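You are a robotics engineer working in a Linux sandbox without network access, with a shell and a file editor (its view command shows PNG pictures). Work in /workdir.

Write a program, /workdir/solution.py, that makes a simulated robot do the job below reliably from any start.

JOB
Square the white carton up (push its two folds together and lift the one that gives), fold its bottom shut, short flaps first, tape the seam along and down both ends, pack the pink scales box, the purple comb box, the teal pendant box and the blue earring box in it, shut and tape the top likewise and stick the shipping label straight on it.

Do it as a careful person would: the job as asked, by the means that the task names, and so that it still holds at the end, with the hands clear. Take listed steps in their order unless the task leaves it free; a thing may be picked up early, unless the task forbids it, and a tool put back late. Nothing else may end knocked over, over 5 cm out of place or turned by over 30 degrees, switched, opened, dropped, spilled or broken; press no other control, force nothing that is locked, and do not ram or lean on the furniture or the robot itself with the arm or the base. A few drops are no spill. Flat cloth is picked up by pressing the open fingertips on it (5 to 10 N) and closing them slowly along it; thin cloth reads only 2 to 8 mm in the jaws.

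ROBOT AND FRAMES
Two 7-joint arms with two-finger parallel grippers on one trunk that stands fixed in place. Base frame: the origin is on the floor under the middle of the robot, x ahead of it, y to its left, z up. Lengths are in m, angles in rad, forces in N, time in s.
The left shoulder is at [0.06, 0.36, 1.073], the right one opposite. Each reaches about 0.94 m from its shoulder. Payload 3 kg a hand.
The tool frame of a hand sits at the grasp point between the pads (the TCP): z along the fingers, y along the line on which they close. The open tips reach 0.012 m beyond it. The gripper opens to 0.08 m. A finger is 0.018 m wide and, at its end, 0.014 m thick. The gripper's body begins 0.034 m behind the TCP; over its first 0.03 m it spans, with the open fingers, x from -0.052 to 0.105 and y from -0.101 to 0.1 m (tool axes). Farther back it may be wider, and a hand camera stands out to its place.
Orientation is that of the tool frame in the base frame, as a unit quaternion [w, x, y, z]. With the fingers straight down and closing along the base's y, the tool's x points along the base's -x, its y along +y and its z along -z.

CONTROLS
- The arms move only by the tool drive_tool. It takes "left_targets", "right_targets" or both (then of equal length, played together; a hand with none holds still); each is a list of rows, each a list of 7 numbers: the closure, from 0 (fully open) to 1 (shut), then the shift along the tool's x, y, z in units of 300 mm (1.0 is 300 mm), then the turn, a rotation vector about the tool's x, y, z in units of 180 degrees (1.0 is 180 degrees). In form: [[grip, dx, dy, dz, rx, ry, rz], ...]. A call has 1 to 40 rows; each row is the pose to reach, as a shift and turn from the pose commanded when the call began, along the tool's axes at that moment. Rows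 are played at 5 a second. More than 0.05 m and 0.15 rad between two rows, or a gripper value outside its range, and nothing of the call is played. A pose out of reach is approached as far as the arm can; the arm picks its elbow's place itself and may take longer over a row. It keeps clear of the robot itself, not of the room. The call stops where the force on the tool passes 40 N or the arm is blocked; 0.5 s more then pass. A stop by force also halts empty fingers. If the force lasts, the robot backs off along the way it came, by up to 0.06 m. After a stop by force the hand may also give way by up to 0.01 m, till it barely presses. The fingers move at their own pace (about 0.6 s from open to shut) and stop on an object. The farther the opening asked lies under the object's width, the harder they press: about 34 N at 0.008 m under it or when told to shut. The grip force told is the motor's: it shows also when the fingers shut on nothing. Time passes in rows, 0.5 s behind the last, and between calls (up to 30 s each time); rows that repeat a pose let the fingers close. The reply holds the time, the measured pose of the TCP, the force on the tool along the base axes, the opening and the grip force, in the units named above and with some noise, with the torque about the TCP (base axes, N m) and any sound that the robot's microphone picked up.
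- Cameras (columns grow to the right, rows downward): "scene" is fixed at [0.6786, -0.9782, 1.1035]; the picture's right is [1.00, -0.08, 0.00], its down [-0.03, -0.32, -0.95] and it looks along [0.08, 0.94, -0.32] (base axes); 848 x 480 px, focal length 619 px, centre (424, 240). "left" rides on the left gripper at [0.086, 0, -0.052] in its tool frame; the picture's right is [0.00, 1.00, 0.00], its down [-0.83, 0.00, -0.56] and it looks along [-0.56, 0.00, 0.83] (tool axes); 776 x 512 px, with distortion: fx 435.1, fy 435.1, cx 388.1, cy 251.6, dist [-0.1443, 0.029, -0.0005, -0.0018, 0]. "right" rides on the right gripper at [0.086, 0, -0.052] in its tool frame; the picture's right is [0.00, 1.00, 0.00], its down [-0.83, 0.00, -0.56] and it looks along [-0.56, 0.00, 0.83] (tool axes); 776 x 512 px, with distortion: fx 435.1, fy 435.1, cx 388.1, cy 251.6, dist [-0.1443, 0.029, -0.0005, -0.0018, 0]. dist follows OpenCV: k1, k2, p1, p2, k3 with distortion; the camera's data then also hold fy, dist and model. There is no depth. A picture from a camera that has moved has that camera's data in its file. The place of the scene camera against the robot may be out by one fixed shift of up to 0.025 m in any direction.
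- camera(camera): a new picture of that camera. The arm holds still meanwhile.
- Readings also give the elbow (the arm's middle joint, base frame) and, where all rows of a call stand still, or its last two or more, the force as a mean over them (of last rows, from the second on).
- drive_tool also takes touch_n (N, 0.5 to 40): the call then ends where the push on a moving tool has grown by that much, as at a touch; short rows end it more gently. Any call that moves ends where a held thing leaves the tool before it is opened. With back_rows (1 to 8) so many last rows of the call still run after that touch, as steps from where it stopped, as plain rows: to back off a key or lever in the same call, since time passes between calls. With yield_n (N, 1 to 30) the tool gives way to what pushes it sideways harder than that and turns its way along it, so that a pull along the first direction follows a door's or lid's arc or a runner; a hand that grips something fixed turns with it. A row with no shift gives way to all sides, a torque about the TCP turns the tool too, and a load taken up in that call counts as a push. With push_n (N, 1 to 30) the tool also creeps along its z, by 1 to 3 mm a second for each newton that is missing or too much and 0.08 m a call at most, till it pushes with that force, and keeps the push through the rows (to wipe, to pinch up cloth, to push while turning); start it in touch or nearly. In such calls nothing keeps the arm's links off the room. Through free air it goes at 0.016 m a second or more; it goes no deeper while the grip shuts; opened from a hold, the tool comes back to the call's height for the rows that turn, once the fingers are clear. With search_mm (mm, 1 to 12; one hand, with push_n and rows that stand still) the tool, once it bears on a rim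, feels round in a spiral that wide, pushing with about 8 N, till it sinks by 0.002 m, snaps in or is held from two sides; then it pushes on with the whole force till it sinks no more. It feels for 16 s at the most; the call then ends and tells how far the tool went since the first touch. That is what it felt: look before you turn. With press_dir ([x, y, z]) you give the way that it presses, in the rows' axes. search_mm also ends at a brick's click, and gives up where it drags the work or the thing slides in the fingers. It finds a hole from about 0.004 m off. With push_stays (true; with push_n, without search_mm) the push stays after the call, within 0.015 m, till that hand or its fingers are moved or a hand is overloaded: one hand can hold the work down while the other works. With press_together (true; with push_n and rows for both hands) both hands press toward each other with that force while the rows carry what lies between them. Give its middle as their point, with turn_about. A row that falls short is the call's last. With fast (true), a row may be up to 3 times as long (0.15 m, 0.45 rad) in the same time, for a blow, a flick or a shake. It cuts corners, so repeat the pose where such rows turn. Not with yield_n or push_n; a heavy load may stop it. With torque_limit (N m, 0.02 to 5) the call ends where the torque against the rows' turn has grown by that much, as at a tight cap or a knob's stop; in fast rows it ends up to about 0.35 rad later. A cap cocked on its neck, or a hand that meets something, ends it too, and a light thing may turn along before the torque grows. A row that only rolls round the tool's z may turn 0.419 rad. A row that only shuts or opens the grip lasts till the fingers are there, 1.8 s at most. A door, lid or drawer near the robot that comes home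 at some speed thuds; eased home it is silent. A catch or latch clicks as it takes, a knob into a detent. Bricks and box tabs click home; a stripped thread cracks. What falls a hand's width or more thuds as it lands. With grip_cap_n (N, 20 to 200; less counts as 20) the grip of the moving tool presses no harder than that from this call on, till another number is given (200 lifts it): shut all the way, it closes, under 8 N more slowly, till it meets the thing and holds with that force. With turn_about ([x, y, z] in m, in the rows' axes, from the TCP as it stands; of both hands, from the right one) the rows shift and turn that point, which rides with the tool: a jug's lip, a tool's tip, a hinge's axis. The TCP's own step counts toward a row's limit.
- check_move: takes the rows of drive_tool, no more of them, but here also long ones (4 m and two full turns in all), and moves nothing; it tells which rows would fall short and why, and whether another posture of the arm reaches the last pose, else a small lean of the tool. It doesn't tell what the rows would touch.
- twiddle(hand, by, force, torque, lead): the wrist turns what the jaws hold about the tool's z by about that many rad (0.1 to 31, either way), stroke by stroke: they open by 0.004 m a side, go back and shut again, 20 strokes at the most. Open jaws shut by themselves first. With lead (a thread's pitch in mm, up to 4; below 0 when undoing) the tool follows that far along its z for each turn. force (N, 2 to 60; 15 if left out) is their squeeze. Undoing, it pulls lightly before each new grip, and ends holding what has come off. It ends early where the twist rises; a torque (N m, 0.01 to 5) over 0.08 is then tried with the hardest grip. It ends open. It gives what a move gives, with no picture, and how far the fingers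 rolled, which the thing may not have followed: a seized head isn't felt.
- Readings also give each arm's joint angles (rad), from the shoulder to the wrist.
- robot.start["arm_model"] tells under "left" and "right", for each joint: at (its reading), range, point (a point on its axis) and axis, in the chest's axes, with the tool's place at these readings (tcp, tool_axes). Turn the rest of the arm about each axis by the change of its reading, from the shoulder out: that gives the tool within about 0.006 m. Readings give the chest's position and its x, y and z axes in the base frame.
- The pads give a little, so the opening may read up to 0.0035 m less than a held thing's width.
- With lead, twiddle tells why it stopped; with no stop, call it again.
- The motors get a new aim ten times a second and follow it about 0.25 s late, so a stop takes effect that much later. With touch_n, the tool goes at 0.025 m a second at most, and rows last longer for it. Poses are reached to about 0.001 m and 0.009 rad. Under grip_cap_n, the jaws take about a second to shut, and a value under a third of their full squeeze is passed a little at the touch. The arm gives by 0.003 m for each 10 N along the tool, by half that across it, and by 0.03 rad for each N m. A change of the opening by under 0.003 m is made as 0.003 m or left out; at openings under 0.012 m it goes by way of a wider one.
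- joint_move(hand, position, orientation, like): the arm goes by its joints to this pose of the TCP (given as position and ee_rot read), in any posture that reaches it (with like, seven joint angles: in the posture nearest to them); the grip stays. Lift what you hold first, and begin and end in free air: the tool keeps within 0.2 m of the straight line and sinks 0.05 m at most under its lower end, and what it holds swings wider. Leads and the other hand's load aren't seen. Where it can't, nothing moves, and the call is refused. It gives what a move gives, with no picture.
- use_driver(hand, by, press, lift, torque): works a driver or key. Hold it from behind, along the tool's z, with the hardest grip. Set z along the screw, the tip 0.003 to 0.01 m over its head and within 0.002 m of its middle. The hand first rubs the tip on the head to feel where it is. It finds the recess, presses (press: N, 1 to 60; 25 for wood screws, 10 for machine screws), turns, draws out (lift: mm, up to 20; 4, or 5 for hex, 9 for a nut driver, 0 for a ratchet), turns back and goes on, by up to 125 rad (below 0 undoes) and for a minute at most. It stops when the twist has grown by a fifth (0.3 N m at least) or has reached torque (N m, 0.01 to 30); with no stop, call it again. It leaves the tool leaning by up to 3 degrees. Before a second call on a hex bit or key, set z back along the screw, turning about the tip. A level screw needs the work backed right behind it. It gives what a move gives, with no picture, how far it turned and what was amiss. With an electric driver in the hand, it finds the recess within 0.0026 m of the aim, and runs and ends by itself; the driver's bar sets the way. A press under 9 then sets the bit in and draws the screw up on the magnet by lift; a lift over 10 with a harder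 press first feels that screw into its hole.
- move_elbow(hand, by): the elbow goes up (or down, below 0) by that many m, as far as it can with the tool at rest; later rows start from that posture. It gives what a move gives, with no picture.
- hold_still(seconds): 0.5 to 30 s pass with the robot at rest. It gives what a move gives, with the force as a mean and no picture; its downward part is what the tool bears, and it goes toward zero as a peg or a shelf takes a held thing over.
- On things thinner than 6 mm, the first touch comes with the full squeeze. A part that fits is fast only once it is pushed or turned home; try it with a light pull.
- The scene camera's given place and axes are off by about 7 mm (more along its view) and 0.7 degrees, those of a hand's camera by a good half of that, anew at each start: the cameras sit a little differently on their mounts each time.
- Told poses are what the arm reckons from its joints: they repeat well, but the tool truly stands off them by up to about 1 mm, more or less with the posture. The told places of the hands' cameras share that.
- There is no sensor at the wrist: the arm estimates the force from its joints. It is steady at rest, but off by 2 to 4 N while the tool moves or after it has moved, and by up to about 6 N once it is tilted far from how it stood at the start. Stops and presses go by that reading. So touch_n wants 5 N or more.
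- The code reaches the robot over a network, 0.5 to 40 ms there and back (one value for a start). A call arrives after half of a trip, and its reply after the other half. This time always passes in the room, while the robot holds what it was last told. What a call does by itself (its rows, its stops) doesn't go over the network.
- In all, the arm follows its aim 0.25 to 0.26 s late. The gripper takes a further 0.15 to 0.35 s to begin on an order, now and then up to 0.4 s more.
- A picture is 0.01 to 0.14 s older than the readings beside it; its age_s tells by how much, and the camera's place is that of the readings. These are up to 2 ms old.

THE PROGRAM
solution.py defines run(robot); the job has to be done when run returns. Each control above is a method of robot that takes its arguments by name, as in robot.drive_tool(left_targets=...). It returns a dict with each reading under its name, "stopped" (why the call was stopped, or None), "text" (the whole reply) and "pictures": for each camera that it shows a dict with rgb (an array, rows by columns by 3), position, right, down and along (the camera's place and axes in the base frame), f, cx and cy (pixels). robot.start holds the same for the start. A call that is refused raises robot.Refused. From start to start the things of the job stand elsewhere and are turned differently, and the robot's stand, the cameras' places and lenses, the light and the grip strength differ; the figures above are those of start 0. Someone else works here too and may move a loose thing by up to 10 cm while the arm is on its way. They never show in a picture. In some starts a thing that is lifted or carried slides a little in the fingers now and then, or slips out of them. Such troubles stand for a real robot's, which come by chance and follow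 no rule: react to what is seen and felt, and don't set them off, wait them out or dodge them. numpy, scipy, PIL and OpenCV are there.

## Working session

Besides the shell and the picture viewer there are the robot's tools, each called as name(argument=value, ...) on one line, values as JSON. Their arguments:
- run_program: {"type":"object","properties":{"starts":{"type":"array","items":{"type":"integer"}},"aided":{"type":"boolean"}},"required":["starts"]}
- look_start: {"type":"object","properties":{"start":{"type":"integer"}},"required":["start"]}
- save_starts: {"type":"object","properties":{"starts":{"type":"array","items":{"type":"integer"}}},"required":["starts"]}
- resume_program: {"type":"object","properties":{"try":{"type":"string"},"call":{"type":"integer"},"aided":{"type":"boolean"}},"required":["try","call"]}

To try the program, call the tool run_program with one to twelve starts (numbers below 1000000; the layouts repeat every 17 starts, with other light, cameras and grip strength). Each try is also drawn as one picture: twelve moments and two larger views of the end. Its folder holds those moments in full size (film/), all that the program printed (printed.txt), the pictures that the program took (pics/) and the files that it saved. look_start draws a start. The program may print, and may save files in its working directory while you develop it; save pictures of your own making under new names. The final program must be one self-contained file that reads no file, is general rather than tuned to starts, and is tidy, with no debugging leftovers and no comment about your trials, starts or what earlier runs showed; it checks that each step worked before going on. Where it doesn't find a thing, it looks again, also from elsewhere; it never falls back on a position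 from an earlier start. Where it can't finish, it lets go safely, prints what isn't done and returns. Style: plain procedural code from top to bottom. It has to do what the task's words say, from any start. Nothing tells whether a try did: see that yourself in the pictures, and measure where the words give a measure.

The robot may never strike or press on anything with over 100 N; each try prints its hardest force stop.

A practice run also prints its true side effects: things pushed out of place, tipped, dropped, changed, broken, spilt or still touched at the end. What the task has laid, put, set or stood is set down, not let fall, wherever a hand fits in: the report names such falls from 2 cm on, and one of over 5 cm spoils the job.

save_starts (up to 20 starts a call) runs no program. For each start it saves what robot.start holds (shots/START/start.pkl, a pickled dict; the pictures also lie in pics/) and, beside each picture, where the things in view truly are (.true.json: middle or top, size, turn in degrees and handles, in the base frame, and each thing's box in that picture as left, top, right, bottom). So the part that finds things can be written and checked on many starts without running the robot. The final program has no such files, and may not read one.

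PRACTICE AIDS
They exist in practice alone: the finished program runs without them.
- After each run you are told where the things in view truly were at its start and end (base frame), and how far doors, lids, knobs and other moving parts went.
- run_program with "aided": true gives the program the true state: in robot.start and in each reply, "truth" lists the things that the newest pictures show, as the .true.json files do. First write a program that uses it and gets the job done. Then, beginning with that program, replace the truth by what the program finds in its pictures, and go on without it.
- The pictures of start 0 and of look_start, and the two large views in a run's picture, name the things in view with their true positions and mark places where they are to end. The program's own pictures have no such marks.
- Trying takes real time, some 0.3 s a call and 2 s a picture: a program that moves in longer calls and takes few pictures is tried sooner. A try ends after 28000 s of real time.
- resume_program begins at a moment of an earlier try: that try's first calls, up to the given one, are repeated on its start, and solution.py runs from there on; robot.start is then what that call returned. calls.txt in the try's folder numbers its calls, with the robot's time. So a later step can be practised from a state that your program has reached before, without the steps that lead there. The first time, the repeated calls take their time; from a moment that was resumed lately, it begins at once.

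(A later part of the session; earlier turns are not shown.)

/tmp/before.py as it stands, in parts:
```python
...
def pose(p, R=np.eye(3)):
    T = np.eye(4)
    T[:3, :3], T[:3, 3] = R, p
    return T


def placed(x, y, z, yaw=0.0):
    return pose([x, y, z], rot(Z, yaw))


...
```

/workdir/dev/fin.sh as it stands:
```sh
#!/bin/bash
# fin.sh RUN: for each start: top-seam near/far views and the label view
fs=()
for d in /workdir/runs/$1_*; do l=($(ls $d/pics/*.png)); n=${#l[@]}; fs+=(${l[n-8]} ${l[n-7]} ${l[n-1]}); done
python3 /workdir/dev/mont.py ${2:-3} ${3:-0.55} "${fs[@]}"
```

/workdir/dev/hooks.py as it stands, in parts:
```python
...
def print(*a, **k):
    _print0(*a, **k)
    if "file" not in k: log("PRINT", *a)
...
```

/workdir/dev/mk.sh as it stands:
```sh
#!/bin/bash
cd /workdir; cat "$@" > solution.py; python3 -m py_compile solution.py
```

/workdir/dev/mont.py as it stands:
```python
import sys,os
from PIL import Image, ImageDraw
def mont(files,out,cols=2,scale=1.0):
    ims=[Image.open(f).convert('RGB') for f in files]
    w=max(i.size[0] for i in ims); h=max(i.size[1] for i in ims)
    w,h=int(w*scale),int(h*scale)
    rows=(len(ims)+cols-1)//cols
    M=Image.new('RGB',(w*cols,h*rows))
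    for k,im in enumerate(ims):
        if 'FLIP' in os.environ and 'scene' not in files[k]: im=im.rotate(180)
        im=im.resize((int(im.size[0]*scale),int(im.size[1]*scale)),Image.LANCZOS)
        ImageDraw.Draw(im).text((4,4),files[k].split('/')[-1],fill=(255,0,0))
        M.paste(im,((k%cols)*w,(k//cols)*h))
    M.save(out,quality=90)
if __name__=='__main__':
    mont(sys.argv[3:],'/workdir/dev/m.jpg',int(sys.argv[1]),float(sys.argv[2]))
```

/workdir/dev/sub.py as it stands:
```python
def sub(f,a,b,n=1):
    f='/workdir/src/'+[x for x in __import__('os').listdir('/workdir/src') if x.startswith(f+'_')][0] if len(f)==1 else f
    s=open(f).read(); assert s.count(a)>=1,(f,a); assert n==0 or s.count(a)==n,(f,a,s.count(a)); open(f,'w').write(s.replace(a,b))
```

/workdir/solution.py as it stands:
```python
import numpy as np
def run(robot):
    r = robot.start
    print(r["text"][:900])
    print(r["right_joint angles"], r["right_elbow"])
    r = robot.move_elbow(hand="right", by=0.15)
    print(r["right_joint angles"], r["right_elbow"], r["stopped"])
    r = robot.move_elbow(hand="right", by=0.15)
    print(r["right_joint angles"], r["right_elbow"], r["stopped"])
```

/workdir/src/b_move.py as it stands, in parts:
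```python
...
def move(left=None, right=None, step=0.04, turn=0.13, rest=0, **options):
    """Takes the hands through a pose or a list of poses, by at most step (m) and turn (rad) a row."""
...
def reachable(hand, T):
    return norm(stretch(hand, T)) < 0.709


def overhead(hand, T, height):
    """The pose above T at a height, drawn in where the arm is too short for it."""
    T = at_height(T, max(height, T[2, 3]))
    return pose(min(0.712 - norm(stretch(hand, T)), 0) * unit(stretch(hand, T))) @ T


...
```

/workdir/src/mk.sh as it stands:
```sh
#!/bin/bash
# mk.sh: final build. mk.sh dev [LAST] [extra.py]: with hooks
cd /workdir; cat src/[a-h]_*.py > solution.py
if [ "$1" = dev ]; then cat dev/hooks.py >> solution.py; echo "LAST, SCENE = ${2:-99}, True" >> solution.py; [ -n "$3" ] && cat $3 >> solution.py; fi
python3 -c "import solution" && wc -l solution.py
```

```bash
cd /workdir && PYTHONPATH=dev python3 - <<'E'
from sub import sub
sub('a', "from scipy.spatial.transform import Rotation\n", "from scipy.spatial.transform import Rotation\nfrom scipy.stats import siegelslopes\n")
sub('g', """    tail, front = (ray(view, v) * view["f"] * 0.02 / np.median(widths[v - 10:v + 10]) for v in (160, 330))
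""", """    taper = siegelslopes(widths[100:360], np.arange(100, 360))  # a teal thing behind the handle widens some rows
    tail, front = (ray(view, v) * view["f"] * 0.02 / np.polyval(taper, v) for v in (160, 330))
""")
sub('g', "min(plate_before, 0.013)", "min(plate_before, 0.012)")
sub('g', """        T, roller = aims["right"] @ pose(0.025 * X), inv(GRIP) @ ROLLER
        if T[0, 3] < 0.368:  # the arm cannot fold up any further, so the gun comes upright about its roller
            T = T @ roller @ placed(0, 0, 0, -15) @ inv(roller)
        move(right=T, step=0.01, turn=0.06)
""", """        T, roller = aims["right"] @ pose(0.025 * X), inv(GRIP) @ ROLLER
        if T[0, 3] < 0.368:  # the arm cannot fold up any further, so the gun comes upright about its roller
            T = T @ roller @ placed(0, 0, 0, -15) @ inv(roller)
        elif not reachable("right", pose(-0.145 * Y) @ T):  # nor stretch any further, so the gun leans back
            T = T @ roller @ placed(0, 0, 0, 10) @ inv(roller)
        move(right=T, step=0.01, turn=0.06)
""")
sub('h', """move(**{hand: aims[hand] @ pose(-0.04 * Z)}, step=0.01)""", """move(**{hand: overhead(hand, aims[hand] @ pose(-0.04 * Z), 0)}, step=0.01)""")
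E
awk 'length>120' src/*.py; python3 -c "
import scipy, numpy as np
from scipy.stats import siegelslopes
r=siegelslopes(np.arange(10)*2+1, np.arange(10)); print(scipy.__version__, r, np.polyval(r, 3))"
cat > dev/x_abort.py <<'E'

_rolling0 = rolling
_lt0 = lay_tape
ABORT = {"n": 0}
class _S(list):
    def __contains__(self, x):
        if x == "rip" and ABORT["n"] < 1:
            ABORT["n"] += 1
            return False
        return list.__contains__(self, x)
sounds = _S()
E
src/mk.sh dev 4; dev/fin.sh 110
```

```text
1.16.1 SiegelslopesResult(slope=np.float64(2.0), intercept=np.float64(1.0)) 7.0
1566 solution.py
```

View /workdir/dev/m.jpg

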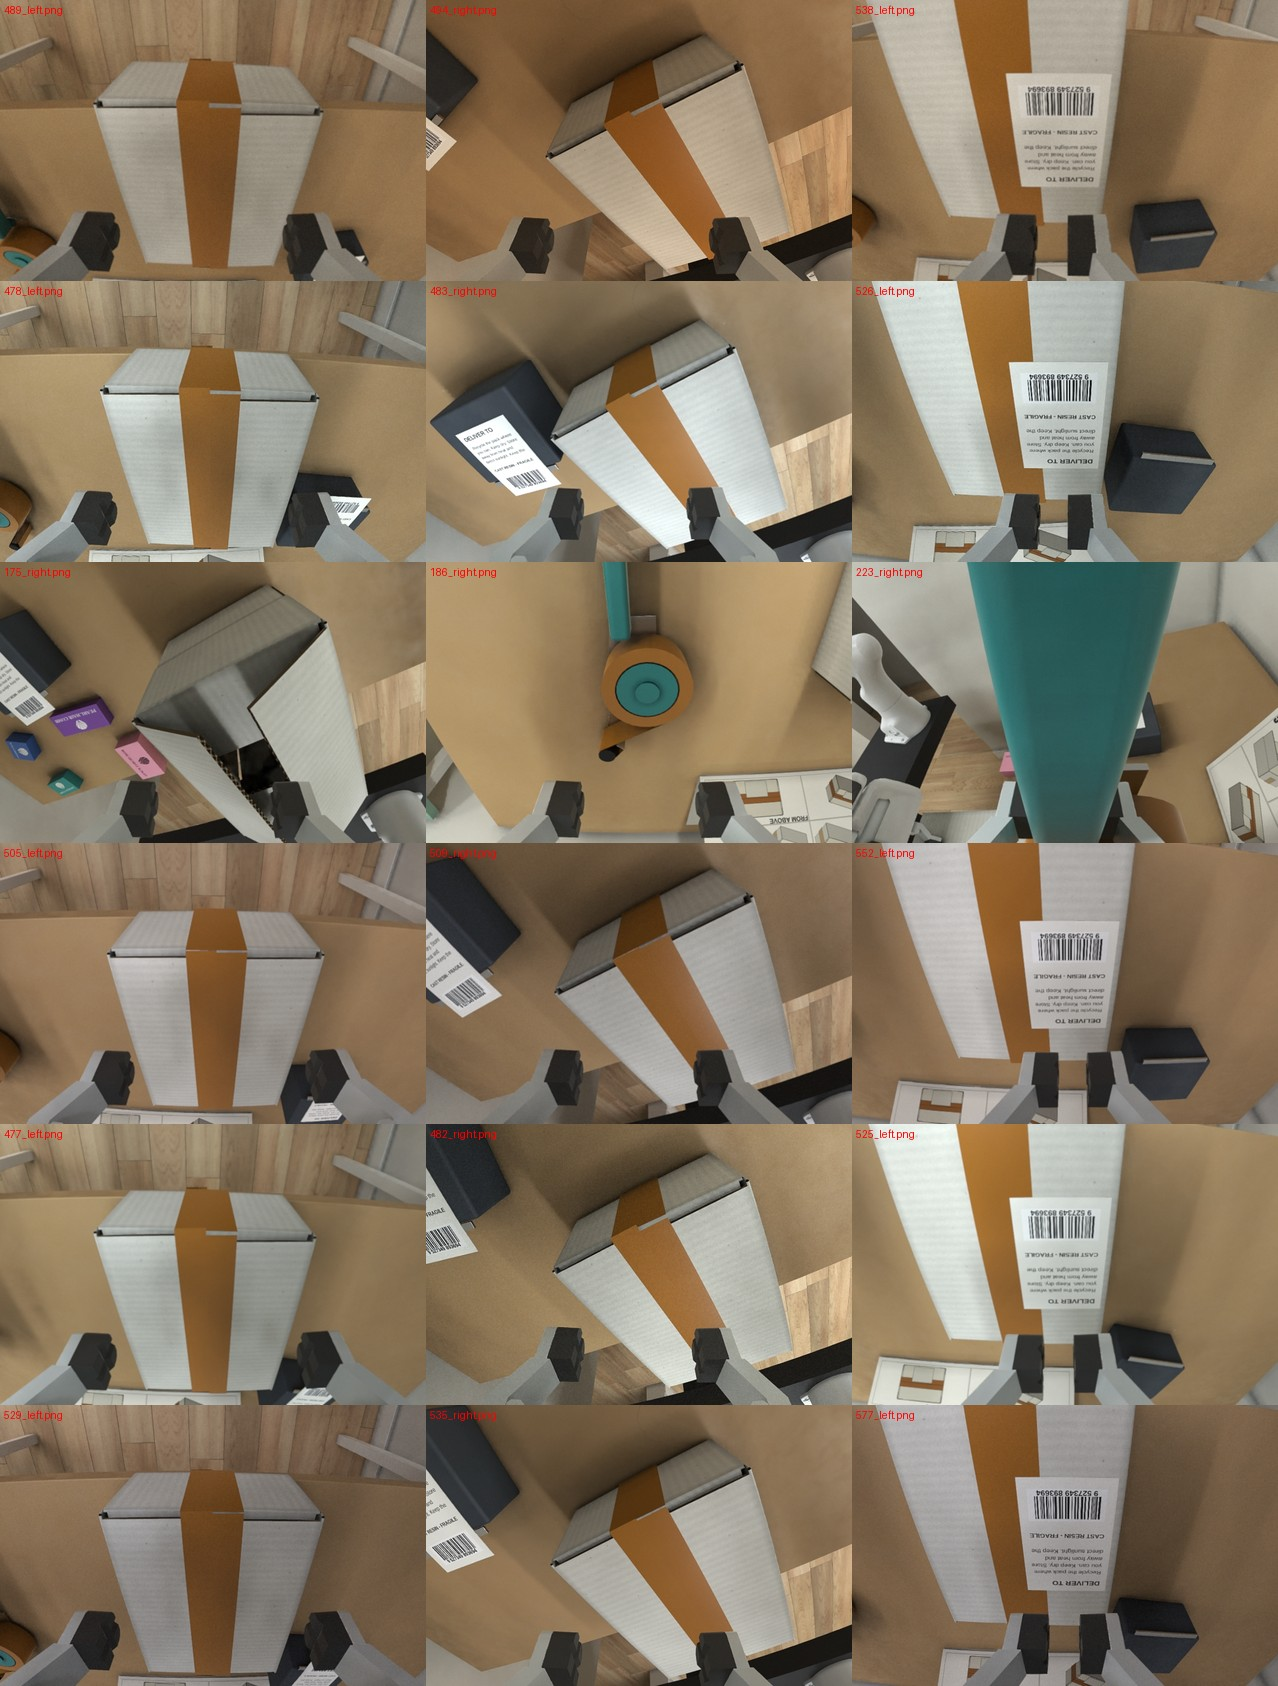

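run_program(starts=[77], aided=true)

```text
start 77: the program ran to its end; ended at 391 s after 179 calls; force stops 0; side effects: none; picture: runs/113_start77/film.png
truly, at the start (base frame, m): white carton middle [0.725, -0.065, 0.742], turned -90.0 degrees; pink scales box middle [0.586, 0.123, 0.756], turned 176.0 degrees; white carton inside top [0.68, -0.065, 0.828], turned -90.0 degrees; purple comb box middle [0.718, 0.169, 0.752], turned 80.0 degrees; teal pendant box middle [0.59, 0.364, 0.754], turned -85.0 degrees; blue earring box middle [0.723, 0.354, 0.755], turned 147.0 degrees; shipping label middle [0.83, 0.17, 0.815], turned -90.0 degrees; white carton back bottom flap middle [0.631, -0.235, 0.752], turned to 0.0 degrees (shut 90.0, open 0.0); white carton front bottom flap middle [0.631, -0.065, 0.742], turned to 0.0 degrees (shut 90.0, open 0.0); white carton left bottom flap middle [0.635, -0.03, 0.749], turned to 0.0 degrees (shut 90.0, open 0.0); white carton right bottom flap middle [0.635, -0.27, 0.745], turned to -0.0 degrees (shut 90.0, open 0.0); white carton back wall middle [0.725, -0.235, 0.752], turned to 178.0 degrees (shut 90.0, open 0.0); white carton left wall middle [0.725, -0.03, 0.749], turned to 2.0 degrees (shut 90.0, open 0.0); white carton right wall middle [0.725, -0.27, 0.745], turned to 2.0 degrees (shut 90.0, open 0.0); white carton back top flap middle [0.819, -0.235, 0.752], turned to 0.0 degrees (shut 90.0, open 0.0); white carton front top flap middle [0.819, -0.065, 0.742], turned to 0.0 degrees (shut 90.0, open 0.0)
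truly, at the end (base frame, m): white carton middle [0.639, -0.054, 0.876], turned -178.0 degrees; pink scales box middle [0.586, 0.123, 0.756], turned 176.0 degrees; white carton inside top [0.641, -0.141, 0.921], turned -178.0 degrees; purple comb box middle [0.718, 0.169, 0.752], turned 80.0 degrees; teal pendant box middle [0.59, 0.364, 0.754], turned -85.0 degrees; blue earring box middle [0.723, 0.354, 0.755], turned 147.0 degrees; shipping label middle [0.83, 0.17, 0.815], turned -90.0 degrees; white carton back wall middle [0.649, -0.227, 0.876], turned to 88.1 degrees (shut 90.0, open 0.0); white carton back bottom flap middle [0.648, -0.184, 0.927], turned to 90.1 degrees (shut 90.0, open 0.0); white carton front bottom flap middle [0.64, -0.097, 0.927], turned to 90.3 degrees (shut 90.0, open 0.0); teal tape gun middle [0.735, -0.474, 0.769], turned 1.0 degrees; white carton right bottom flap middle [0.565, -0.141, 0.923], turned to 90.1 degrees (shut 90.0, open 0.0); white carton right wall middle [0.522, -0.144, 0.876], turned to 91.9 degrees (shut 90.0, open 0.0); white carton back top flap middle [0.649, -0.227, 0.783], turned to 0.7 degrees (shut 90.0, open 0.0); label feeder middle [0.856, 0.17, 0.777], turned -90.0 degrees; white carton left wall middle [0.766, -0.137, 0.876], turned to 91.9 degrees (shut 90.0, open 0.0)
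truly, parts that move: white carton back bottom flap turns from 90 (shut) to 0 (open) degrees: 0 at the start, 0 to 90.2 on the way, 90.1 at the end; white carton front bottom flap turns from 90 (shut) to 0 (open) degrees: 0 at the start, 0 to 90.3 on the way, 90.3 at the end; white carton left bottom flap turns from 90 (shut) to 0 (open) degrees: 0 at the start, 0 to 160 on the way, 93 at the end; white carton right bottom flap turns from 90 (shut) to 0 (open) degrees: -0 at the start, -0 to 154.3 on the way, 90.1 at the end; white carton back wall turns from 90 (shut) to 0 (open) degrees: 178 at the start, 45 to 178 on the way, 88.1 at the end; white carton left wall turns from 90 (shut) to 0 (open) degrees: 2 at the start, 2 to 135 on the way, 91.9 at the end; white carton right wall turns from 90 (shut) to 0 (open) degrees: 2 at the start, 2 to 135 on the way, 91.9 at the end; white carton back top flap turns from 90 (shut) to 0 (open) degrees: 0 at the start, -0.1 to 1 on the way, 0.7 at the end
```

```bash
cd /workdir && grep -n "####\|PRINT\|handle" runs/113_start77/log.txt; echo 'FROM="113_start77"' >> dev/x_abort.py; src/mk.sh dev 4 dev/x_abort.py
```

```text
1:#### STEP 0 find the things at call 0 t0 real 0
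13:#### STEP 1 square the carton up at call 6 t5 real 13
113:#### STEP 2 fold the bottom shut at call 62 t135 real 141
142:#### STEP 3 tape the bottom at call 80 t179 real 178
174:   pic v017_right_see_handle
175:   handle [ -2.   0. -16.] 0.123 plate 10 [-42.  17.   5.]
182:   pic v018_right_see_handle
183:   handle [ -2.   0. -17.] 0.105 plate 6 [-41.  18.   5.]
186:   pic v019_right_see_handle
187:   handle [ -2.   0. -15.] 0.137 plate 11 [-41.  18.   5.]
1578 solution.py
```

resume_program(try="113_start77", call=80, aided=true)

```text
start 77: the program ran to its end; ended at 547 s after 179 calls; force stops 0; side effects: none; picture: runs/114_start77/film.png
truly, at the start (base frame, m): white carton middle [0.725, -0.065, 0.742], turned -90.0 degrees; pink scales box middle [0.586, 0.123, 0.756], turned 176.0 degrees; white carton inside top [0.68, -0.065, 0.828], turned -90.0 degrees; purple comb box middle [0.718, 0.169, 0.752], turned 80.0 degrees; teal pendant box middle [0.59, 0.364, 0.754], turned -85.0 degrees; blue earring box middle [0.723, 0.354, 0.755], turned 147.0 degrees; shipping label middle [0.83, 0.17, 0.815], turned -90.0 degrees; white carton back bottom flap middle [0.631, -0.235, 0.752], turned to 0.0 degrees (shut 90.0, open 0.0); white carton front bottom flap middle [0.631, -0.065, 0.742], turned to 0.0 degrees (shut 90.0, open 0.0); white carton left bottom flap middle [0.635, -0.03, 0.749], turned to 0.0 degrees (shut 90.0, open 0.0); white carton right bottom flap middle [0.635, -0.27, 0.745], turned to -0.0 degrees (shut 90.0, open 0.0); white carton back wall middle [0.725, -0.235, 0.752], turned to 178.0 degrees (shut 90.0, open 0.0); white carton left wall middle [0.725, -0.03, 0.749], turned to 2.0 degrees (shut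 90.0, open 0.0); white carton right wall middle [0.725, -0.27, 0.745], turned to 2.0 degrees (shut 90.0, open 0.0); white carton back top flap middle [0.819, -0.235, 0.752], turned to 0.0 degrees (shut 90.0, open 0.0); white carton front top flap middle [0.819, -0.065, 0.742], turned to 0.0 degrees (shut 90.0, open 0.0)
truly, at the end (base frame, m): white carton middle [0.646, -0.051, 0.876], turned -179.0 degrees; pink scales box middle [0.586, 0.123, 0.756], turned 176.0 degrees; white carton inside top [0.647, -0.138, 0.921], turned -179.0 degrees; purple comb box middle [0.718, 0.169, 0.752], turned 80.0 degrees; teal pendant box middle [0.59, 0.364, 0.754], turned -85.0 degrees; blue earring box middle [0.723, 0.354, 0.755], turned 147.0 degrees; shipping label middle [0.83, 0.17, 0.815], turned -90.0 degrees; white carton back wall middle [0.648, -0.225, 0.876], turned to 90.0 degrees (shut 90.0, open 0.0); white carton back bottom flap middle [0.648, -0.182, 0.927], turned to 90.0 degrees (shut 90.0, open 0.0); white carton front bottom flap middle [0.647, -0.094, 0.927], turned to 90.3 degrees (shut 90.0, open 0.0); teal tape gun middle [0.734, -0.476, 0.769], turned 2.0 degrees; white carton right bottom flap middle [0.569, -0.139, 0.923], turned to 90.0 degrees (shut 90.0, open 0.0); white carton back top flap middle [0.648, -0.224, 0.783], turned to 0.7 degrees (shut 90.0, open 0.0); white carton right wall middle [0.526, -0.139, 0.876], turned to 90.0 degrees (shut 90.0, open 0.0); label feeder middle [0.856, 0.17, 0.777], turned -90.0 degrees; white carton left wall middle [0.769, -0.137, 0.876], turned to 90.0 degrees (shut 90.0, open 0.0)
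truly, parts that move: white carton back bottom flap turns from 90 (shut) to 0 (open) degrees: 0 at the start, 0 to 90.1 on the way, 90 at the end; white carton front bottom flap turns from 90 (shut) to 0 (open) degrees: 0 at the start, 0 to 90.3 on the way, 90.3 at the end; white carton left bottom flap turns from 90 (shut) to 0 (open) degrees: 0 at the start, 0 to 163.9 on the way, 95.3 at the end; white carton right bottom flap turns from 90 (shut) to 0 (open) degrees: -0 at the start, -0 to 152.7 on the way, 90 at the end; white carton back wall turns from 90 (shut) to 0 (open) degrees: 178 at the start, 45 to 178 on the way, 90 at the end; white carton left wall turns from 90 (shut) to 0 (open) degrees: 2 at the start, 2 to 135 on the way, 90 at the end; white carton right wall turns from 90 (shut) to 0 (open) degrees: 2 at the start, 2 to 135 on the way, 90 at the end; white carton back top flap turns from 90 (shut) to 0 (open) degrees: 0 at the start, -0.1 to 1.7 on the way, 0.7 at the end
Laying the gun down, because the tape does not take on the carton's end.
```

```bash
cd /workdir && grep -n -A14 "PRINT" runs/114_start77/log.txt | cut -c1-220
src/mk.sh; cp solution.py dev/fallback_115.py
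```

```text
98:PRINT Laying the gun down, because the tape does not take on the carton's end.
99-134 t275 return_gun/grip:171 r[832, -138, 1110] F[6, 1, 0] T-0.84 w22.7 e-38,119
100-     = gun[.843 -.138 1.067] y-176.0 t89
101-135 t277 return_gun/withdraw_gun:1106 r[806, -134, 1143] F[-1, -1, -3] T0.15 w22.0 e-39,124
102-     = gun[.82 -.133 1.1] y-169.0 t89
103-     = gun[.82 -.133 1.1] y-170.0 t89
104-   pic v012_right_see_grasp
105-137 t280 return_gun/withdraw_gun:1107 r[744, -469, 958] F[0, 0, -2] T0.02 w22.0 e-52,116 heard: snap
106-     = gun[.761 -.468 .917] y103.0 t91
107-     = gun[.761 -.468 .917] y100.0 t90
108-   pic v013_right_see_grasp
109-139 t287 return_gun/withdraw_gun:1108 r[737, -460, 792] F[-1, 0, -4] T0.11 w22.0 e-35,123
110-     = gun[.762 -.499 .791] y-80.0 t1
111-   pic v014_right_see_grasp
112-141 t292 return_gun/put_gun_back:1056 r[693, -494, 796] F[-1, 0, -5] T0.47 w22.0 e-43,127
1466 solution.py
```

run_program(starts=[81,82,83,84,85,86])

```text
start 81: the program ran to its end; ended at 1112 s after 512 calls; force stops 0; side effects: none; picture: runs/115_start81/film.png
truly, at the start (base frame, m): white carton middle [0.725, -0.165, 0.742], turned -90.0 degrees; pink scales box middle [0.59, 0.014, 0.756], turned 118.0 degrees; white carton inside top [0.68, -0.165, 0.828], turned -90.0 degrees; purple comb box middle [0.746, 0.038, 0.752], turned 99.0 degrees; teal pendant box middle [0.628, 0.268, 0.754], turned -136.0 degrees; blue earring box middle [0.609, 0.157, 0.755], turned -46.0 degrees; shipping label middle [0.83, 0.07, 0.815], turned -90.0 degrees; white carton back bottom flap middle [0.631, -0.335, 0.752], turned to 0.0 degrees (shut 90.0, open 0.0); white carton right bottom flap middle [0.635, -0.37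, 0.745], turned to -0.0 degrees (shut 90.0, open 0.0); white carton back wall middle [0.725, -0.335, 0.752], turned to 178.0 degrees (shut 90.0, open 0.0); white carton right wall middle [0.725, -0.371, 0.745], turned to 2.0 degrees (shut 90.0, open 0.0); white carton front bottom flap middle [0.631, -0.165, 0.742], turned to 0.0 degrees (shut 90.0, open 0.0); white carton left bottom flap middle [0.635, -0.13, 0.749], turned to 0.0 degrees (shut 90.0, open 0.0); white carton back top flap middle [0.819, -0.335, 0.752], turned to 0.0 degrees (shut 90.0, open 0.0); white carton right top flap middle [0.815, -0.37, 0.745], turned to -0.0 degrees (shut 90.0, open 0.0); white carton left wall middle [0.725, -0.13, 0.749], turned to 2.0 degrees (shut 90.0, open 0.0)
truly, at the end (base frame, m): white carton middle [0.642, -0.053, 0.795], turned 2.0 degrees; shipping label middle [0.647, -0.097, 0.847], turned -88.0 degrees; teal tape gun middle [0.743, -0.578, 0.769], turned 2.0 degrees; white carton back top flap middle [0.639, -0.184, 0.844], turned to 90.2 degrees (shut 90.0, open 0.0); white carton back wall middle [0.641, -0.227, 0.792], turned to 88.0 degrees (shut 90.0, open 0.0); white carton front top flap middle [0.643, -0.097, 0.845], turned to 90.3 degrees (shut 90.0, open 0.0); white carton left top flap middle [0.562, -0.145, 0.84], turned to 90.6 degrees (shut 90.0, open 0.0); label feeder middle [0.856, 0.07, 0.777], turned -90.0 degrees; white carton right top flap middle [0.72, -0.137, 0.838], turned to 92.9 degrees (shut 90.0, open 0.0); white carton left wall middle [0.519, -0.144, 0.794], turned to 92.0 degrees (shut 90.0, open 0.0)
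truly, parts that move: white carton back bottom flap turns from 90 (shut) to 0 (open) degrees: 0 at the start, 0 to 90.1 on the way, 89.1 at the end; white carton right bottom flap turns from 90 (shut) to 0 (open) degrees: -0 at the start, -0 to 152.9 on the way, 89.7 at the end; white carton back wall turns from 90 (shut) to 0 (open) degrees: 178 at the start, 45 to 178 on the way, 88 at the end; white carton right wall turns from 90 (shut) to 0 (open) degrees: 2 at the start, 2 to 135 on the way, 92 at the end; white carton front bottom flap turns from 90 (shut) to 0 (open) degrees: 0 at the start, 0 to 89.1 on the way, 89.1 at the end; white carton left bottom flap turns from 90 (shut) to 0 (open) degrees: 0 at the start, 0 to 161 on the way, 89.7 at the end; white carton back top flap turns from 90 (shut) to 0 (open) degrees: 0 at the start, 0 to 90.3 on the way, 90.2 at the end; white carton right top flap turns from 90 (shut) to 0 (open) degrees: -0 at the start, -0 to 159.7 on the way, 92.9 at the end
The carton is packed, taped and labelled.

start 82: the program ran to its end; ended at 1077 s after 508 calls; force stops 0; side effects: none; picture: runs/115_start82/film.png
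truly, at the start (base frame, m): white carton middle [0.725, -0.165, 0.742], turned -90.0 degrees; pink scales box middle [0.593, 0.165, 0.756], turned -169.0 degrees; white carton inside top [0.68, -0.165, 0.828], turned -90.0 degrees; purple comb box middle [0.666, 0.041, 0.752], turned 9.0 degrees; teal pendant box middle [0.797, 0.194, 0.754], turned 30.0 degrees; blue earring box middle [0.71, 0.233, 0.755], turned 7.0 degrees; shipping label middle [0.83, 0.07, 0.815], turned -90.0 degrees; white carton back bottom flap middle [0.631, -0.335, 0.752], turned to 0.0 degrees (shut 90.0, open 0.0); white carton right bottom flap middle [0.635, -0.37, 0.745], turned to -0.0 degrees (shut 90.0, open 0.0); white carton back wall middle [0.725, -0.335, 0.752], turned to 178.0 degrees (shut 90.0, open 0.0); white carton right wall middle [0.725, -0.371, 0.745], turned to 2.0 degrees (shut 90.0, open 0.0); white carton front bottom flap middle [0.631, -0.165, 0.742], turned to 0.0 degrees (shut 90.0, open 0.0); white carton left bottom flap middle [0.635, -0.13, 0.749], turned to 0.0 degrees (shut 90.0, open 0.0); white carton back top flap middle [0.819, -0.335, 0.752], turned to 0.0 degrees (shut 90.0, open 0.0); white carton left wall middle [0.725, -0.13, 0.749], turned to 2.0 degrees (shut 90.0, open 0.0); white carton right top flap middle [0.815, -0.37, 0.745], turned to -0.0 degrees (shut 90.0, open 0.0)
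truly, at the end (base frame, m): white carton middle [0.644, -0.051, 0.792], turned 1.0 degrees; shipping label middle [0.647, -0.098, 0.845], turned -88.0 degrees; teal tape gun middle [0.761, -0.581, 0.769], turned 4.0 degrees; white carton back top flap middle [0.643, -0.182, 0.843], turned to 90.1 degrees (shut 90.0, open 0.0); white carton back wall middle [0.644, -0.225, 0.792], turned to 88.7 degrees (shut 90.0, open 0.0); white carton front top flap middle [0.645, -0.095, 0.843], turned to 90.3 degrees (shut 90.0, open 0.0); white carton left top flap middle [0.566, -0.141, 0.839], turned to 90.3 degrees (shut 90.0, open 0.0); label feeder middle [0.856, 0.07, 0.777], turned -90.0 degrees; white carton right top flap middle [0.723, -0.135, 0.838], turned to 91.6 degrees (shut 90.0, open 0.0); white carton left wall middle [0.522, -0.141, 0.792], turned to 91.3 degrees (shut 90.0, open 0.0)
truly, parts that move: white carton back bottom flap turns from 90 (shut) to 0 (open) degrees: 0 at the start, 0 to 90.2 on the way, 90 at the end; white carton right bottom flap turns from 90 (shut) to 0 (open) degrees: -0 at the start, -0 to 153.4 on the way, 89.7 at the end; white carton back wall turns from 90 (shut) to 0 (open) degrees: 178 at the start, 45 to 178 on the way, 88.7 at the end; white carton right wall turns from 90 (shut) to 0 (open) degrees: 2 at the start, 2 to 135 on the way, 91.3 at the end; white carton front bottom flap turns from 90 (shut) to 0 (open) degrees: 0 at the start, 0 to 90.3 on the way, 90 at the end; white carton left bottom flap turns from 90 (shut) to 0 (open) degrees: 0 at the start, 0 to 158.8 on the way, 89.7 at the end; white carton back top flap turns from 90 (shut) to 0 (open) degrees: 0 at the start, 0 to 90.2 on the way, 90.1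 at the end; white carton left wall turns from 90 (shut) to 0 (open) degrees: 2 at the start, 2 to 135 on the way, 91.3 at the end
The carton is packed, taped and labelled.

start 83: the program ran to its end; ended at 985 s after 474 calls; force stops 0; side effects: none; picture: runs/115_start83/film.png
truly, at the start (base frame, m): white carton middle [0.741, -0.165, 0.742], turned -83.0 degrees; pink scales box middle [0.603, 0.04, 0.756], turned -85.0 degrees; white carton inside top [0.697, -0.171, 0.828], turned -83.0 degrees; purple comb box middle [0.676, 0.067, 0.752], turned -91.0 degrees; teal pendant box middle [0.603, 0.249, 0.754], turned 89.0 degrees; blue earring box middle [0.698, 0.208, 0.755], turned 18.0 degrees; shipping label middle [0.845, 0.083, 0.815], turned -101.0 degrees; white carton back bottom flap middle [0.67, -0.345, 0.752], turned to 0.0 degrees (shut 90.0, open 0.0); white carton right bottom flap middle [0.678, -0.38, 0.745], turned to -0.0 degrees (shut 90.0, open 0.0); label feeder middle [0.87, 0.078, 0.777], turned -101.0 degrees; white carton front bottom flap middle [0.648, -0.177, 0.742], turned to 0.0 degrees (shut 90.0, open 0.0); white carton left bottom flap middle [0.648, -0.141, 0.749], turned to 0.0 degrees (shut 90.0, open 0.0); white carton back wall middle [0.763, -0.334, 0.752], turned to 178.0 degrees (shut 90.0, open 0.0); white carton right wall middle [0.767, -0.369, 0.745], turned to 2.0 degrees (shut 90.0, open 0.0); white carton left wall middle [0.737, -0.13, 0.749], turned to 2.0 degrees (shut 90.0, open 0.0)
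truly, at the end (base frame, m): white carton middle [0.647, -0.052, 0.798], turned 1.0 degrees; pink scales box middle [0.638, -0.137, 0.764], turned -89.0 degrees; purple comb box middle [0.647, -0.137, 0.791], turned 91.0 degrees; teal pendant box middle [0.647, -0.172, 0.816], turned 91.0 degrees; blue earring box middle [0.596, -0.013, 0.768], turned 24.0 degrees; shipping label middle [0.845, 0.083, 0.815], turned -101.0 degrees; white carton back top flap middle [0.643, -0.228, 0.886], turned to 0.6 degrees (shut 90.0, open 0.0); white carton front top flap middle [0.647, -0.055, 0.892], turned to 0.6 degrees (shut 90.0, open 0.0); white carton back wall middle [0.643, -0.225, 0.792], turned to 88.3 degrees (shut 90.0, open 0.0); white carton left top flap middle [0.523, -0.143, 0.885], turned to 0.3 degrees (shut 90.0, open 0.0); teal tape gun middle [0.804, -0.517, 0.769], turned 5.0 degrees; white carton right top flap middle [0.767, -0.14, 0.885], turned to 0.0 degrees (shut 90.0, open 0.0); label feeder middle [0.87, 0.078, 0.777], turned -101.0 degrees; white carton left wall middle [0.523, -0.14, 0.795], turned to 91.7 degrees (shut 90.0, open 0.0)
truly, parts that move: white carton back bottom flap turns from 90 (shut) to 0 (open) degrees: 0 at the start, 0 to 89.7 on the way, 88 at the end; white carton right bottom flap turns from 90 (shut) to 0 (open) degrees: -0 at the start, -0 to 152.2 on the way, 89.7 at the end; white carton front bottom flap turns from 90 (shut) to 0 (open) degrees: 0 at the start, 0 to 88.3 on the way, 88.1 at the end; white carton left bottom flap turns from 90 (shut) to 0 (open) degrees: 0 at the start, 0 to 158.1 on the way, 89.7 at the end; white carton back wall turns from 90 (shut) to 0 (open) degrees: 178 at the start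, 45 to 178 on the way, 88.3 at the end; white carton right wall turns from 90 (shut) to 0 (open) degrees: 2 at the start, 2 to 135 on the way, 91.7 at the end; white carton left wall turns from 90 (shut) to 0 (open) degrees: 2 at the start, 2 to 135 on the way, 91.7 at the end; white carton back top flap turns from 90 (shut) to 0 (open) degrees: 0 at the start, 0 to 6 on the way, 0.6 at the end
Laying the gun down, because the gun has slid in the fingers.
Stopped because the blue box could not be grasped. Not done: pack the boxes, fold the top shut, tape the top, stick the label on.

start 84: the program ran to its end; ended at 1039 s after 477 calls; force stops 0; side effects: none; picture: runs/115_start84/film.png
truly, at the start (base frame, m): white carton middle [0.707, -0.13, 0.742], turned -75.0 degrees; pink scales box middle [0.647, 0.139, 0.756], turned -4.0 degrees; white carton inside top [0.664, -0.142, 0.828], turned -75.0 degrees; purple comb box middle [0.774, 0.142, 0.752], turned 174.0 degrees; teal pendant box middle [0.651, 0.248, 0.754], turned 67.0 degrees; blue earring box middle [0.745, 0.227, 0.755], turned -98.0 degrees; shipping label middle [0.907, 0.106, 0.815], turned -121.0 degrees; white carton front bottom flap middle [0.617, -0.155, 0.742], turned to 0.0 degrees (shut 90.0, open 0.0); white carton back bottom flap middle [0.662, -0.319, 0.752], turned to 0.0 degrees (shut 90.0, open 0.0); white carton left bottom flap middle [0.611, -0.12, 0.749], turned to 0.0 degrees (shut 90.0, open 0.0); white carton right bottom flap middle [0.675, -0.352, 0.745], turned to -0.0 degrees (shut 90.0, open 0.0); white carton back wall middle [0.752, -0.294, 0.752], turned to 178.0 degrees (shut 90.0, open 0.0); white carton left wall middle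 [0.698, -0.096, 0.749], turned to 2.0 degrees (shut 90.0, open 0.0); white carton right wall middle [0.762, -0.328, 0.745], turned to 2.0 degrees (shut 90.0, open 0.0); white carton left top flap middle [0.784, -0.072, 0.749], turned to 0.0 degrees (shut 90.0, open 0.0); white carton front top flap middle [0.797, -0.105, 0.742], turned to 0.0 degrees (shut 90.0, open 0.0)
truly, at the end (base frame, m): white carton middle [0.638, -0.048, 0.792], turned 2.0 degrees; shipping label middle [0.644, -0.093, 0.846], turned -88.0 degrees; white carton back top flap middle [0.642, -0.178, 0.843], turned to 90.3 degrees (shut 90.0, open 0.0); white carton back wall middle [0.644, -0.222, 0.792], turned to 89.8 degrees (shut 90.0, open 0.0); white carton front top flap middle [0.64, -0.091, 0.843], turned to 90.3 degrees (shut 90.0, open 0.0); teal tape gun middle [0.804, -0.484, 0.769], turned 5.0 degrees; white carton left top flap middle [0.562, -0.138, 0.838], turned to 92.1 degrees (shut 90.0, open 0.0); white carton right top flap middle [0.719, -0.132, 0.838], turned to 91.7 degrees (shut 90.0, open 0.0); white carton left wall middle [0.519, -0.14, 0.792], turned to 90.2 degrees (shut 90.0, open 0.0)
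truly, parts that move: white carton front bottom flap turns from 90 (shut) to 0 (open) degrees: 0 at the start, -0.6 to 90.4 on the way, 90 at the end; white carton back bottom flap turns from 90 (shut) to 0 (open) degrees: 0 at the start, 0 to 90.3 on the way, 90 at the end; white carton left bottom flap turns from 90 (shut) to 0 (open) degrees: 0 at the start, 0 to 157.8 on the way, 89.7 at the end; white carton right bottom flap turns from 90 (shut) to 0 (open) degrees: -0 at the start, -0.1 to 157.1 on the way, 89.7 at the end; white carton back wall turns from 90 (shut) to 0 (open) degrees: 178 at the start, 45 to 178 on the way, 89.8 at the end; white carton left wall turns from 90 (shut) to 0 (open) degrees: 2 at the start, 2 to 135 on the way, 90.2 at the end; white carton right wall turns from 90 (shut) to 0 (open) degrees: 2 at the start, 2 to 135 on the way, 90.2 at the end; white carton left top flap turns from 90 (shut) to 0 (open) degrees: 0 at the start, 0 to 158.4 on the way, 92.1 at the end
The carton is packed, taped and labelled.

start 85: the program ran to its end; ended at 1150 s after 522 calls; force stops 0; side effects: none; picture: runs/115_start85/film.png
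truly, at the start (base frame, m): white carton middle [0.721, -0.217, 0.742], turned -93.0 degrees; pink scales box middle [0.696, -0.006, 0.756], turned -88.0 degrees; white carton inside top [0.676, -0.215, 0.828], turned -93.0 degrees; purple comb box middle [0.782, 0.021, 0.752], turned -83.0 degrees; teal pendant box middle [0.607, 0.012, 0.754], turned -93.0 degrees; blue earring box middle [0.684, 0.168, 0.755], turned 101.0 degrees; shipping label middle [0.897, 0.111, 0.815], turned -62.0 degrees; white carton back bottom flap middle [0.619, -0.382, 0.752], turned to 0.0 degrees (shut 90.0, open 0.0); white carton right bottom flap middle [0.621, -0.417, 0.745], turned to -0.0 degrees (shut 90.0, open 0.0); white carton front bottom flap middle [0.627, -0.212, 0.742], turned to 0.0 degrees (shut 90.0, open 0.0); white carton back wall middle [0.713, -0.386, 0.752], turned to 178.0 degrees (shut 90.0, open 0.0); label feeder middle [0.92, 0.123, 0.777], turned -62.0 degrees; white carton left bottom flap middle [0.632, -0.177, 0.749], turned to 0.0 degrees (shut 90.0, open 0.0); white carton right wall middle [0.711, -0.422, 0.745], turned to 2.0 degrees (shut 90.0, open 0.0); white carton left wall middle [0.722, -0.182, 0.749], turned to 2.0 degrees (shut 90.0, open 0.0); white carton back top flap middle [0.807, -0.391, 0.752], turned to 0.0 degrees (shut 90.0, open 0.0)
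truly, at the end (base frame, m): white carton middle [0.644, -0.05, 0.792], turned 1.0 degrees; shipping label middle [0.642, -0.094, 0.845], turned -89.0 degrees; white carton back top flap middle [0.64, -0.18, 0.843], turned to 89.8 degrees (shut 90.0, open 0.0); white carton back wall middle [0.641, -0.224, 0.792], turned to 88.1 degrees (shut 90.0, open 0.0); white carton front top flap middle [0.644, -0.093, 0.843], turned to 90.0 degrees (shut 90.0, open 0.0); white carton left top flap middle [0.564, -0.139, 0.837], turned to 92.9 degrees (shut 90.0, open 0.0); teal tape gun middle [0.859, -0.551, 0.769], turned 5.0 degrees; white carton right top flap middle [0.721, -0.134, 0.836], turned to 93.8 degrees (shut 90.0, open 0.0)
truly, parts that move: white carton back bottom flap turns from 90 (shut) to 0 (open) degrees: 0 at the start, 0 to 90.2 on the way, 90 at the end; white carton right bottom flap turns from 90 (shut) to 0 (open) degrees: -0 at the start, -0 to 155.4 on the way, 89.7 at the end; white carton front bottom flap turns from 90 (shut) to 0 (open) degrees: 0 at the start, 0 to 90.3 on the way, 90 at the end; white carton back wall turns from 90 (shut) to 0 (open) degrees: 178 at the start, 45 to 178 on the way, 88.1 at the end; white carton left bottom flap turns from 90 (shut) to 0 (open) degrees: 0 at the start, 0 to 161 on the way, 89.7 at the end; white carton right wall turns from 90 (shut) to 0 (open) degrees: 2 at the start, 2 to 135 on the way, 91.9 at the end; white carton left wall turns from 90 (shut) to 0 (open) degrees: 2 at the start, 2 to 135 on the way, 91.9 at the end; white carton back top flap turns from 90 (shut) to 0 (open) degrees: 0 at the start, 0 to 89.9 on the way, 89.8 at the end
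The tape gun is not back yet, because a held thing slipped out of the fingers.
The carton is packed, taped and labelled.

start 86: the program ran to its end; ended at 1061 s after 489 calls; force stops 0; side effects: none; picture: runs/115_start86/film.png
truly, at the start (base frame, m): white carton middle [0.72, -0.195, 0.742], turned -86.0 degrees; pink scales box middle [0.758, 0.228, 0.756], turned -58.0 degrees; white carton inside top [0.676, -0.198, 0.828], turned -86.0 degrees; purple comb box middle [0.76, 0.058, 0.752], turned -134.0 degrees; teal pendant box middle [0.657, 0.129, 0.754], turned 80.0 degrees; blue earring box middle [0.901, 0.206, 0.755], turned -23.0 degrees; shipping label middle [0.899, 0.033, 0.815], turned -85.0 degrees; white carton front bottom flap middle [0.627, -0.201, 0.742], turned to 0.0 degrees (shut 90.0, open 0.0); white carton left bottom flap middle [0.628, -0.166, 0.749], turned to 0.0 degrees (shut 90.0, open 0.0); white carton left wall middle [0.718, -0.16, 0.749], turned to 2.0 degrees (shut 90.0, open 0.0); white carton back bottom flap middle [0.638, -0.371, 0.752], turned to 0.0 degrees (shut 90.0, open 0.0); white carton back wall middle [0.732, -0.364, 0.752], turned to 178.0 degrees (shut 90.0, open 0.0); white carton right bottom flap middle [0.645, -0.406, 0.745], turned to -0.0 degrees (shut 90.0, open 0.0); white carton right wall middle [0.734, -0.4, 0.745], turned to 2.0 degrees (shut 90.0, open 0.0); white carton left top flap middle [0.808, -0.154, 0.749], turned to 0.0 degrees (shut 90.0, open 0.0); white carton front top flap middle [0.814, -0.189, 0.742], turned to 0.0 degrees (shut 90.0, open 0.0)
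truly, at the end (base frame, m): white carton middle [0.645, -0.051, 0.792], turned 0.0 degrees; shipping label middle [0.647, -0.095, 0.845], turned -90.0 degrees; white carton back top flap middle [0.639, -0.182, 0.843], turned to 90.2 degrees (shut 90.0, open 0.0); white carton back wall middle [0.639, -0.225, 0.792], turned to 88.1 degrees (shut 90.0, open 0.0); white carton front top flap middle [0.645, -0.094, 0.843], turned to 90.3 degrees (shut 90.0, open 0.0); white carton left top flap middle [0.563, -0.14, 0.838], turned to 91.0 degrees (shut 90.0, open 0.0); white carton right top flap middle [0.721, -0.137, 0.837], turned to 93.4 degrees (shut 90.0, open 0.0); teal tape gun middle [0.844, -0.616, 0.769], turned -21.0 degrees
truly, parts that move: white carton front bottom flap turns from 90 (shut) to 0 (open) degrees: 0 at the start, 0 to 90.3 on the way, 90 at the end; white carton left bottom flap turns from 90 (shut) to 0 (open) degrees: 0 at the start, 0 to 160.8 on the way, 89.7 at the end; white carton left wall turns from 90 (shut) to 0 (open) degrees: 2 at the start, 2 to 135 on the way, 91.9 at the end; white carton back bottom flap turns from 90 (shut) to 0 (open) degrees: 0 at the start, 0 to 90.4 on the way, 90 at the end; white carton back wall turns from 90 (shut) to 0 (open) degrees: 178 at the start, 45 to 178 on the way, 88.1 at the end; white carton right bottom flap turns from 90 (shut) to 0 (open) degrees: -0 at the start, -0 to 157 on the way, 89.7 at the end; white carton right wall turns from 90 (shut) to 0 (open) degrees: 2 at the start, 2 to 135 on the way, 91.9 at the end; white carton left top flap turns from 90 (shut) to 0 (open) degrees: 0 at the start, 0 to 156.4 on the way, 91 at the end
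The carton is packed, taped and labelled.
```

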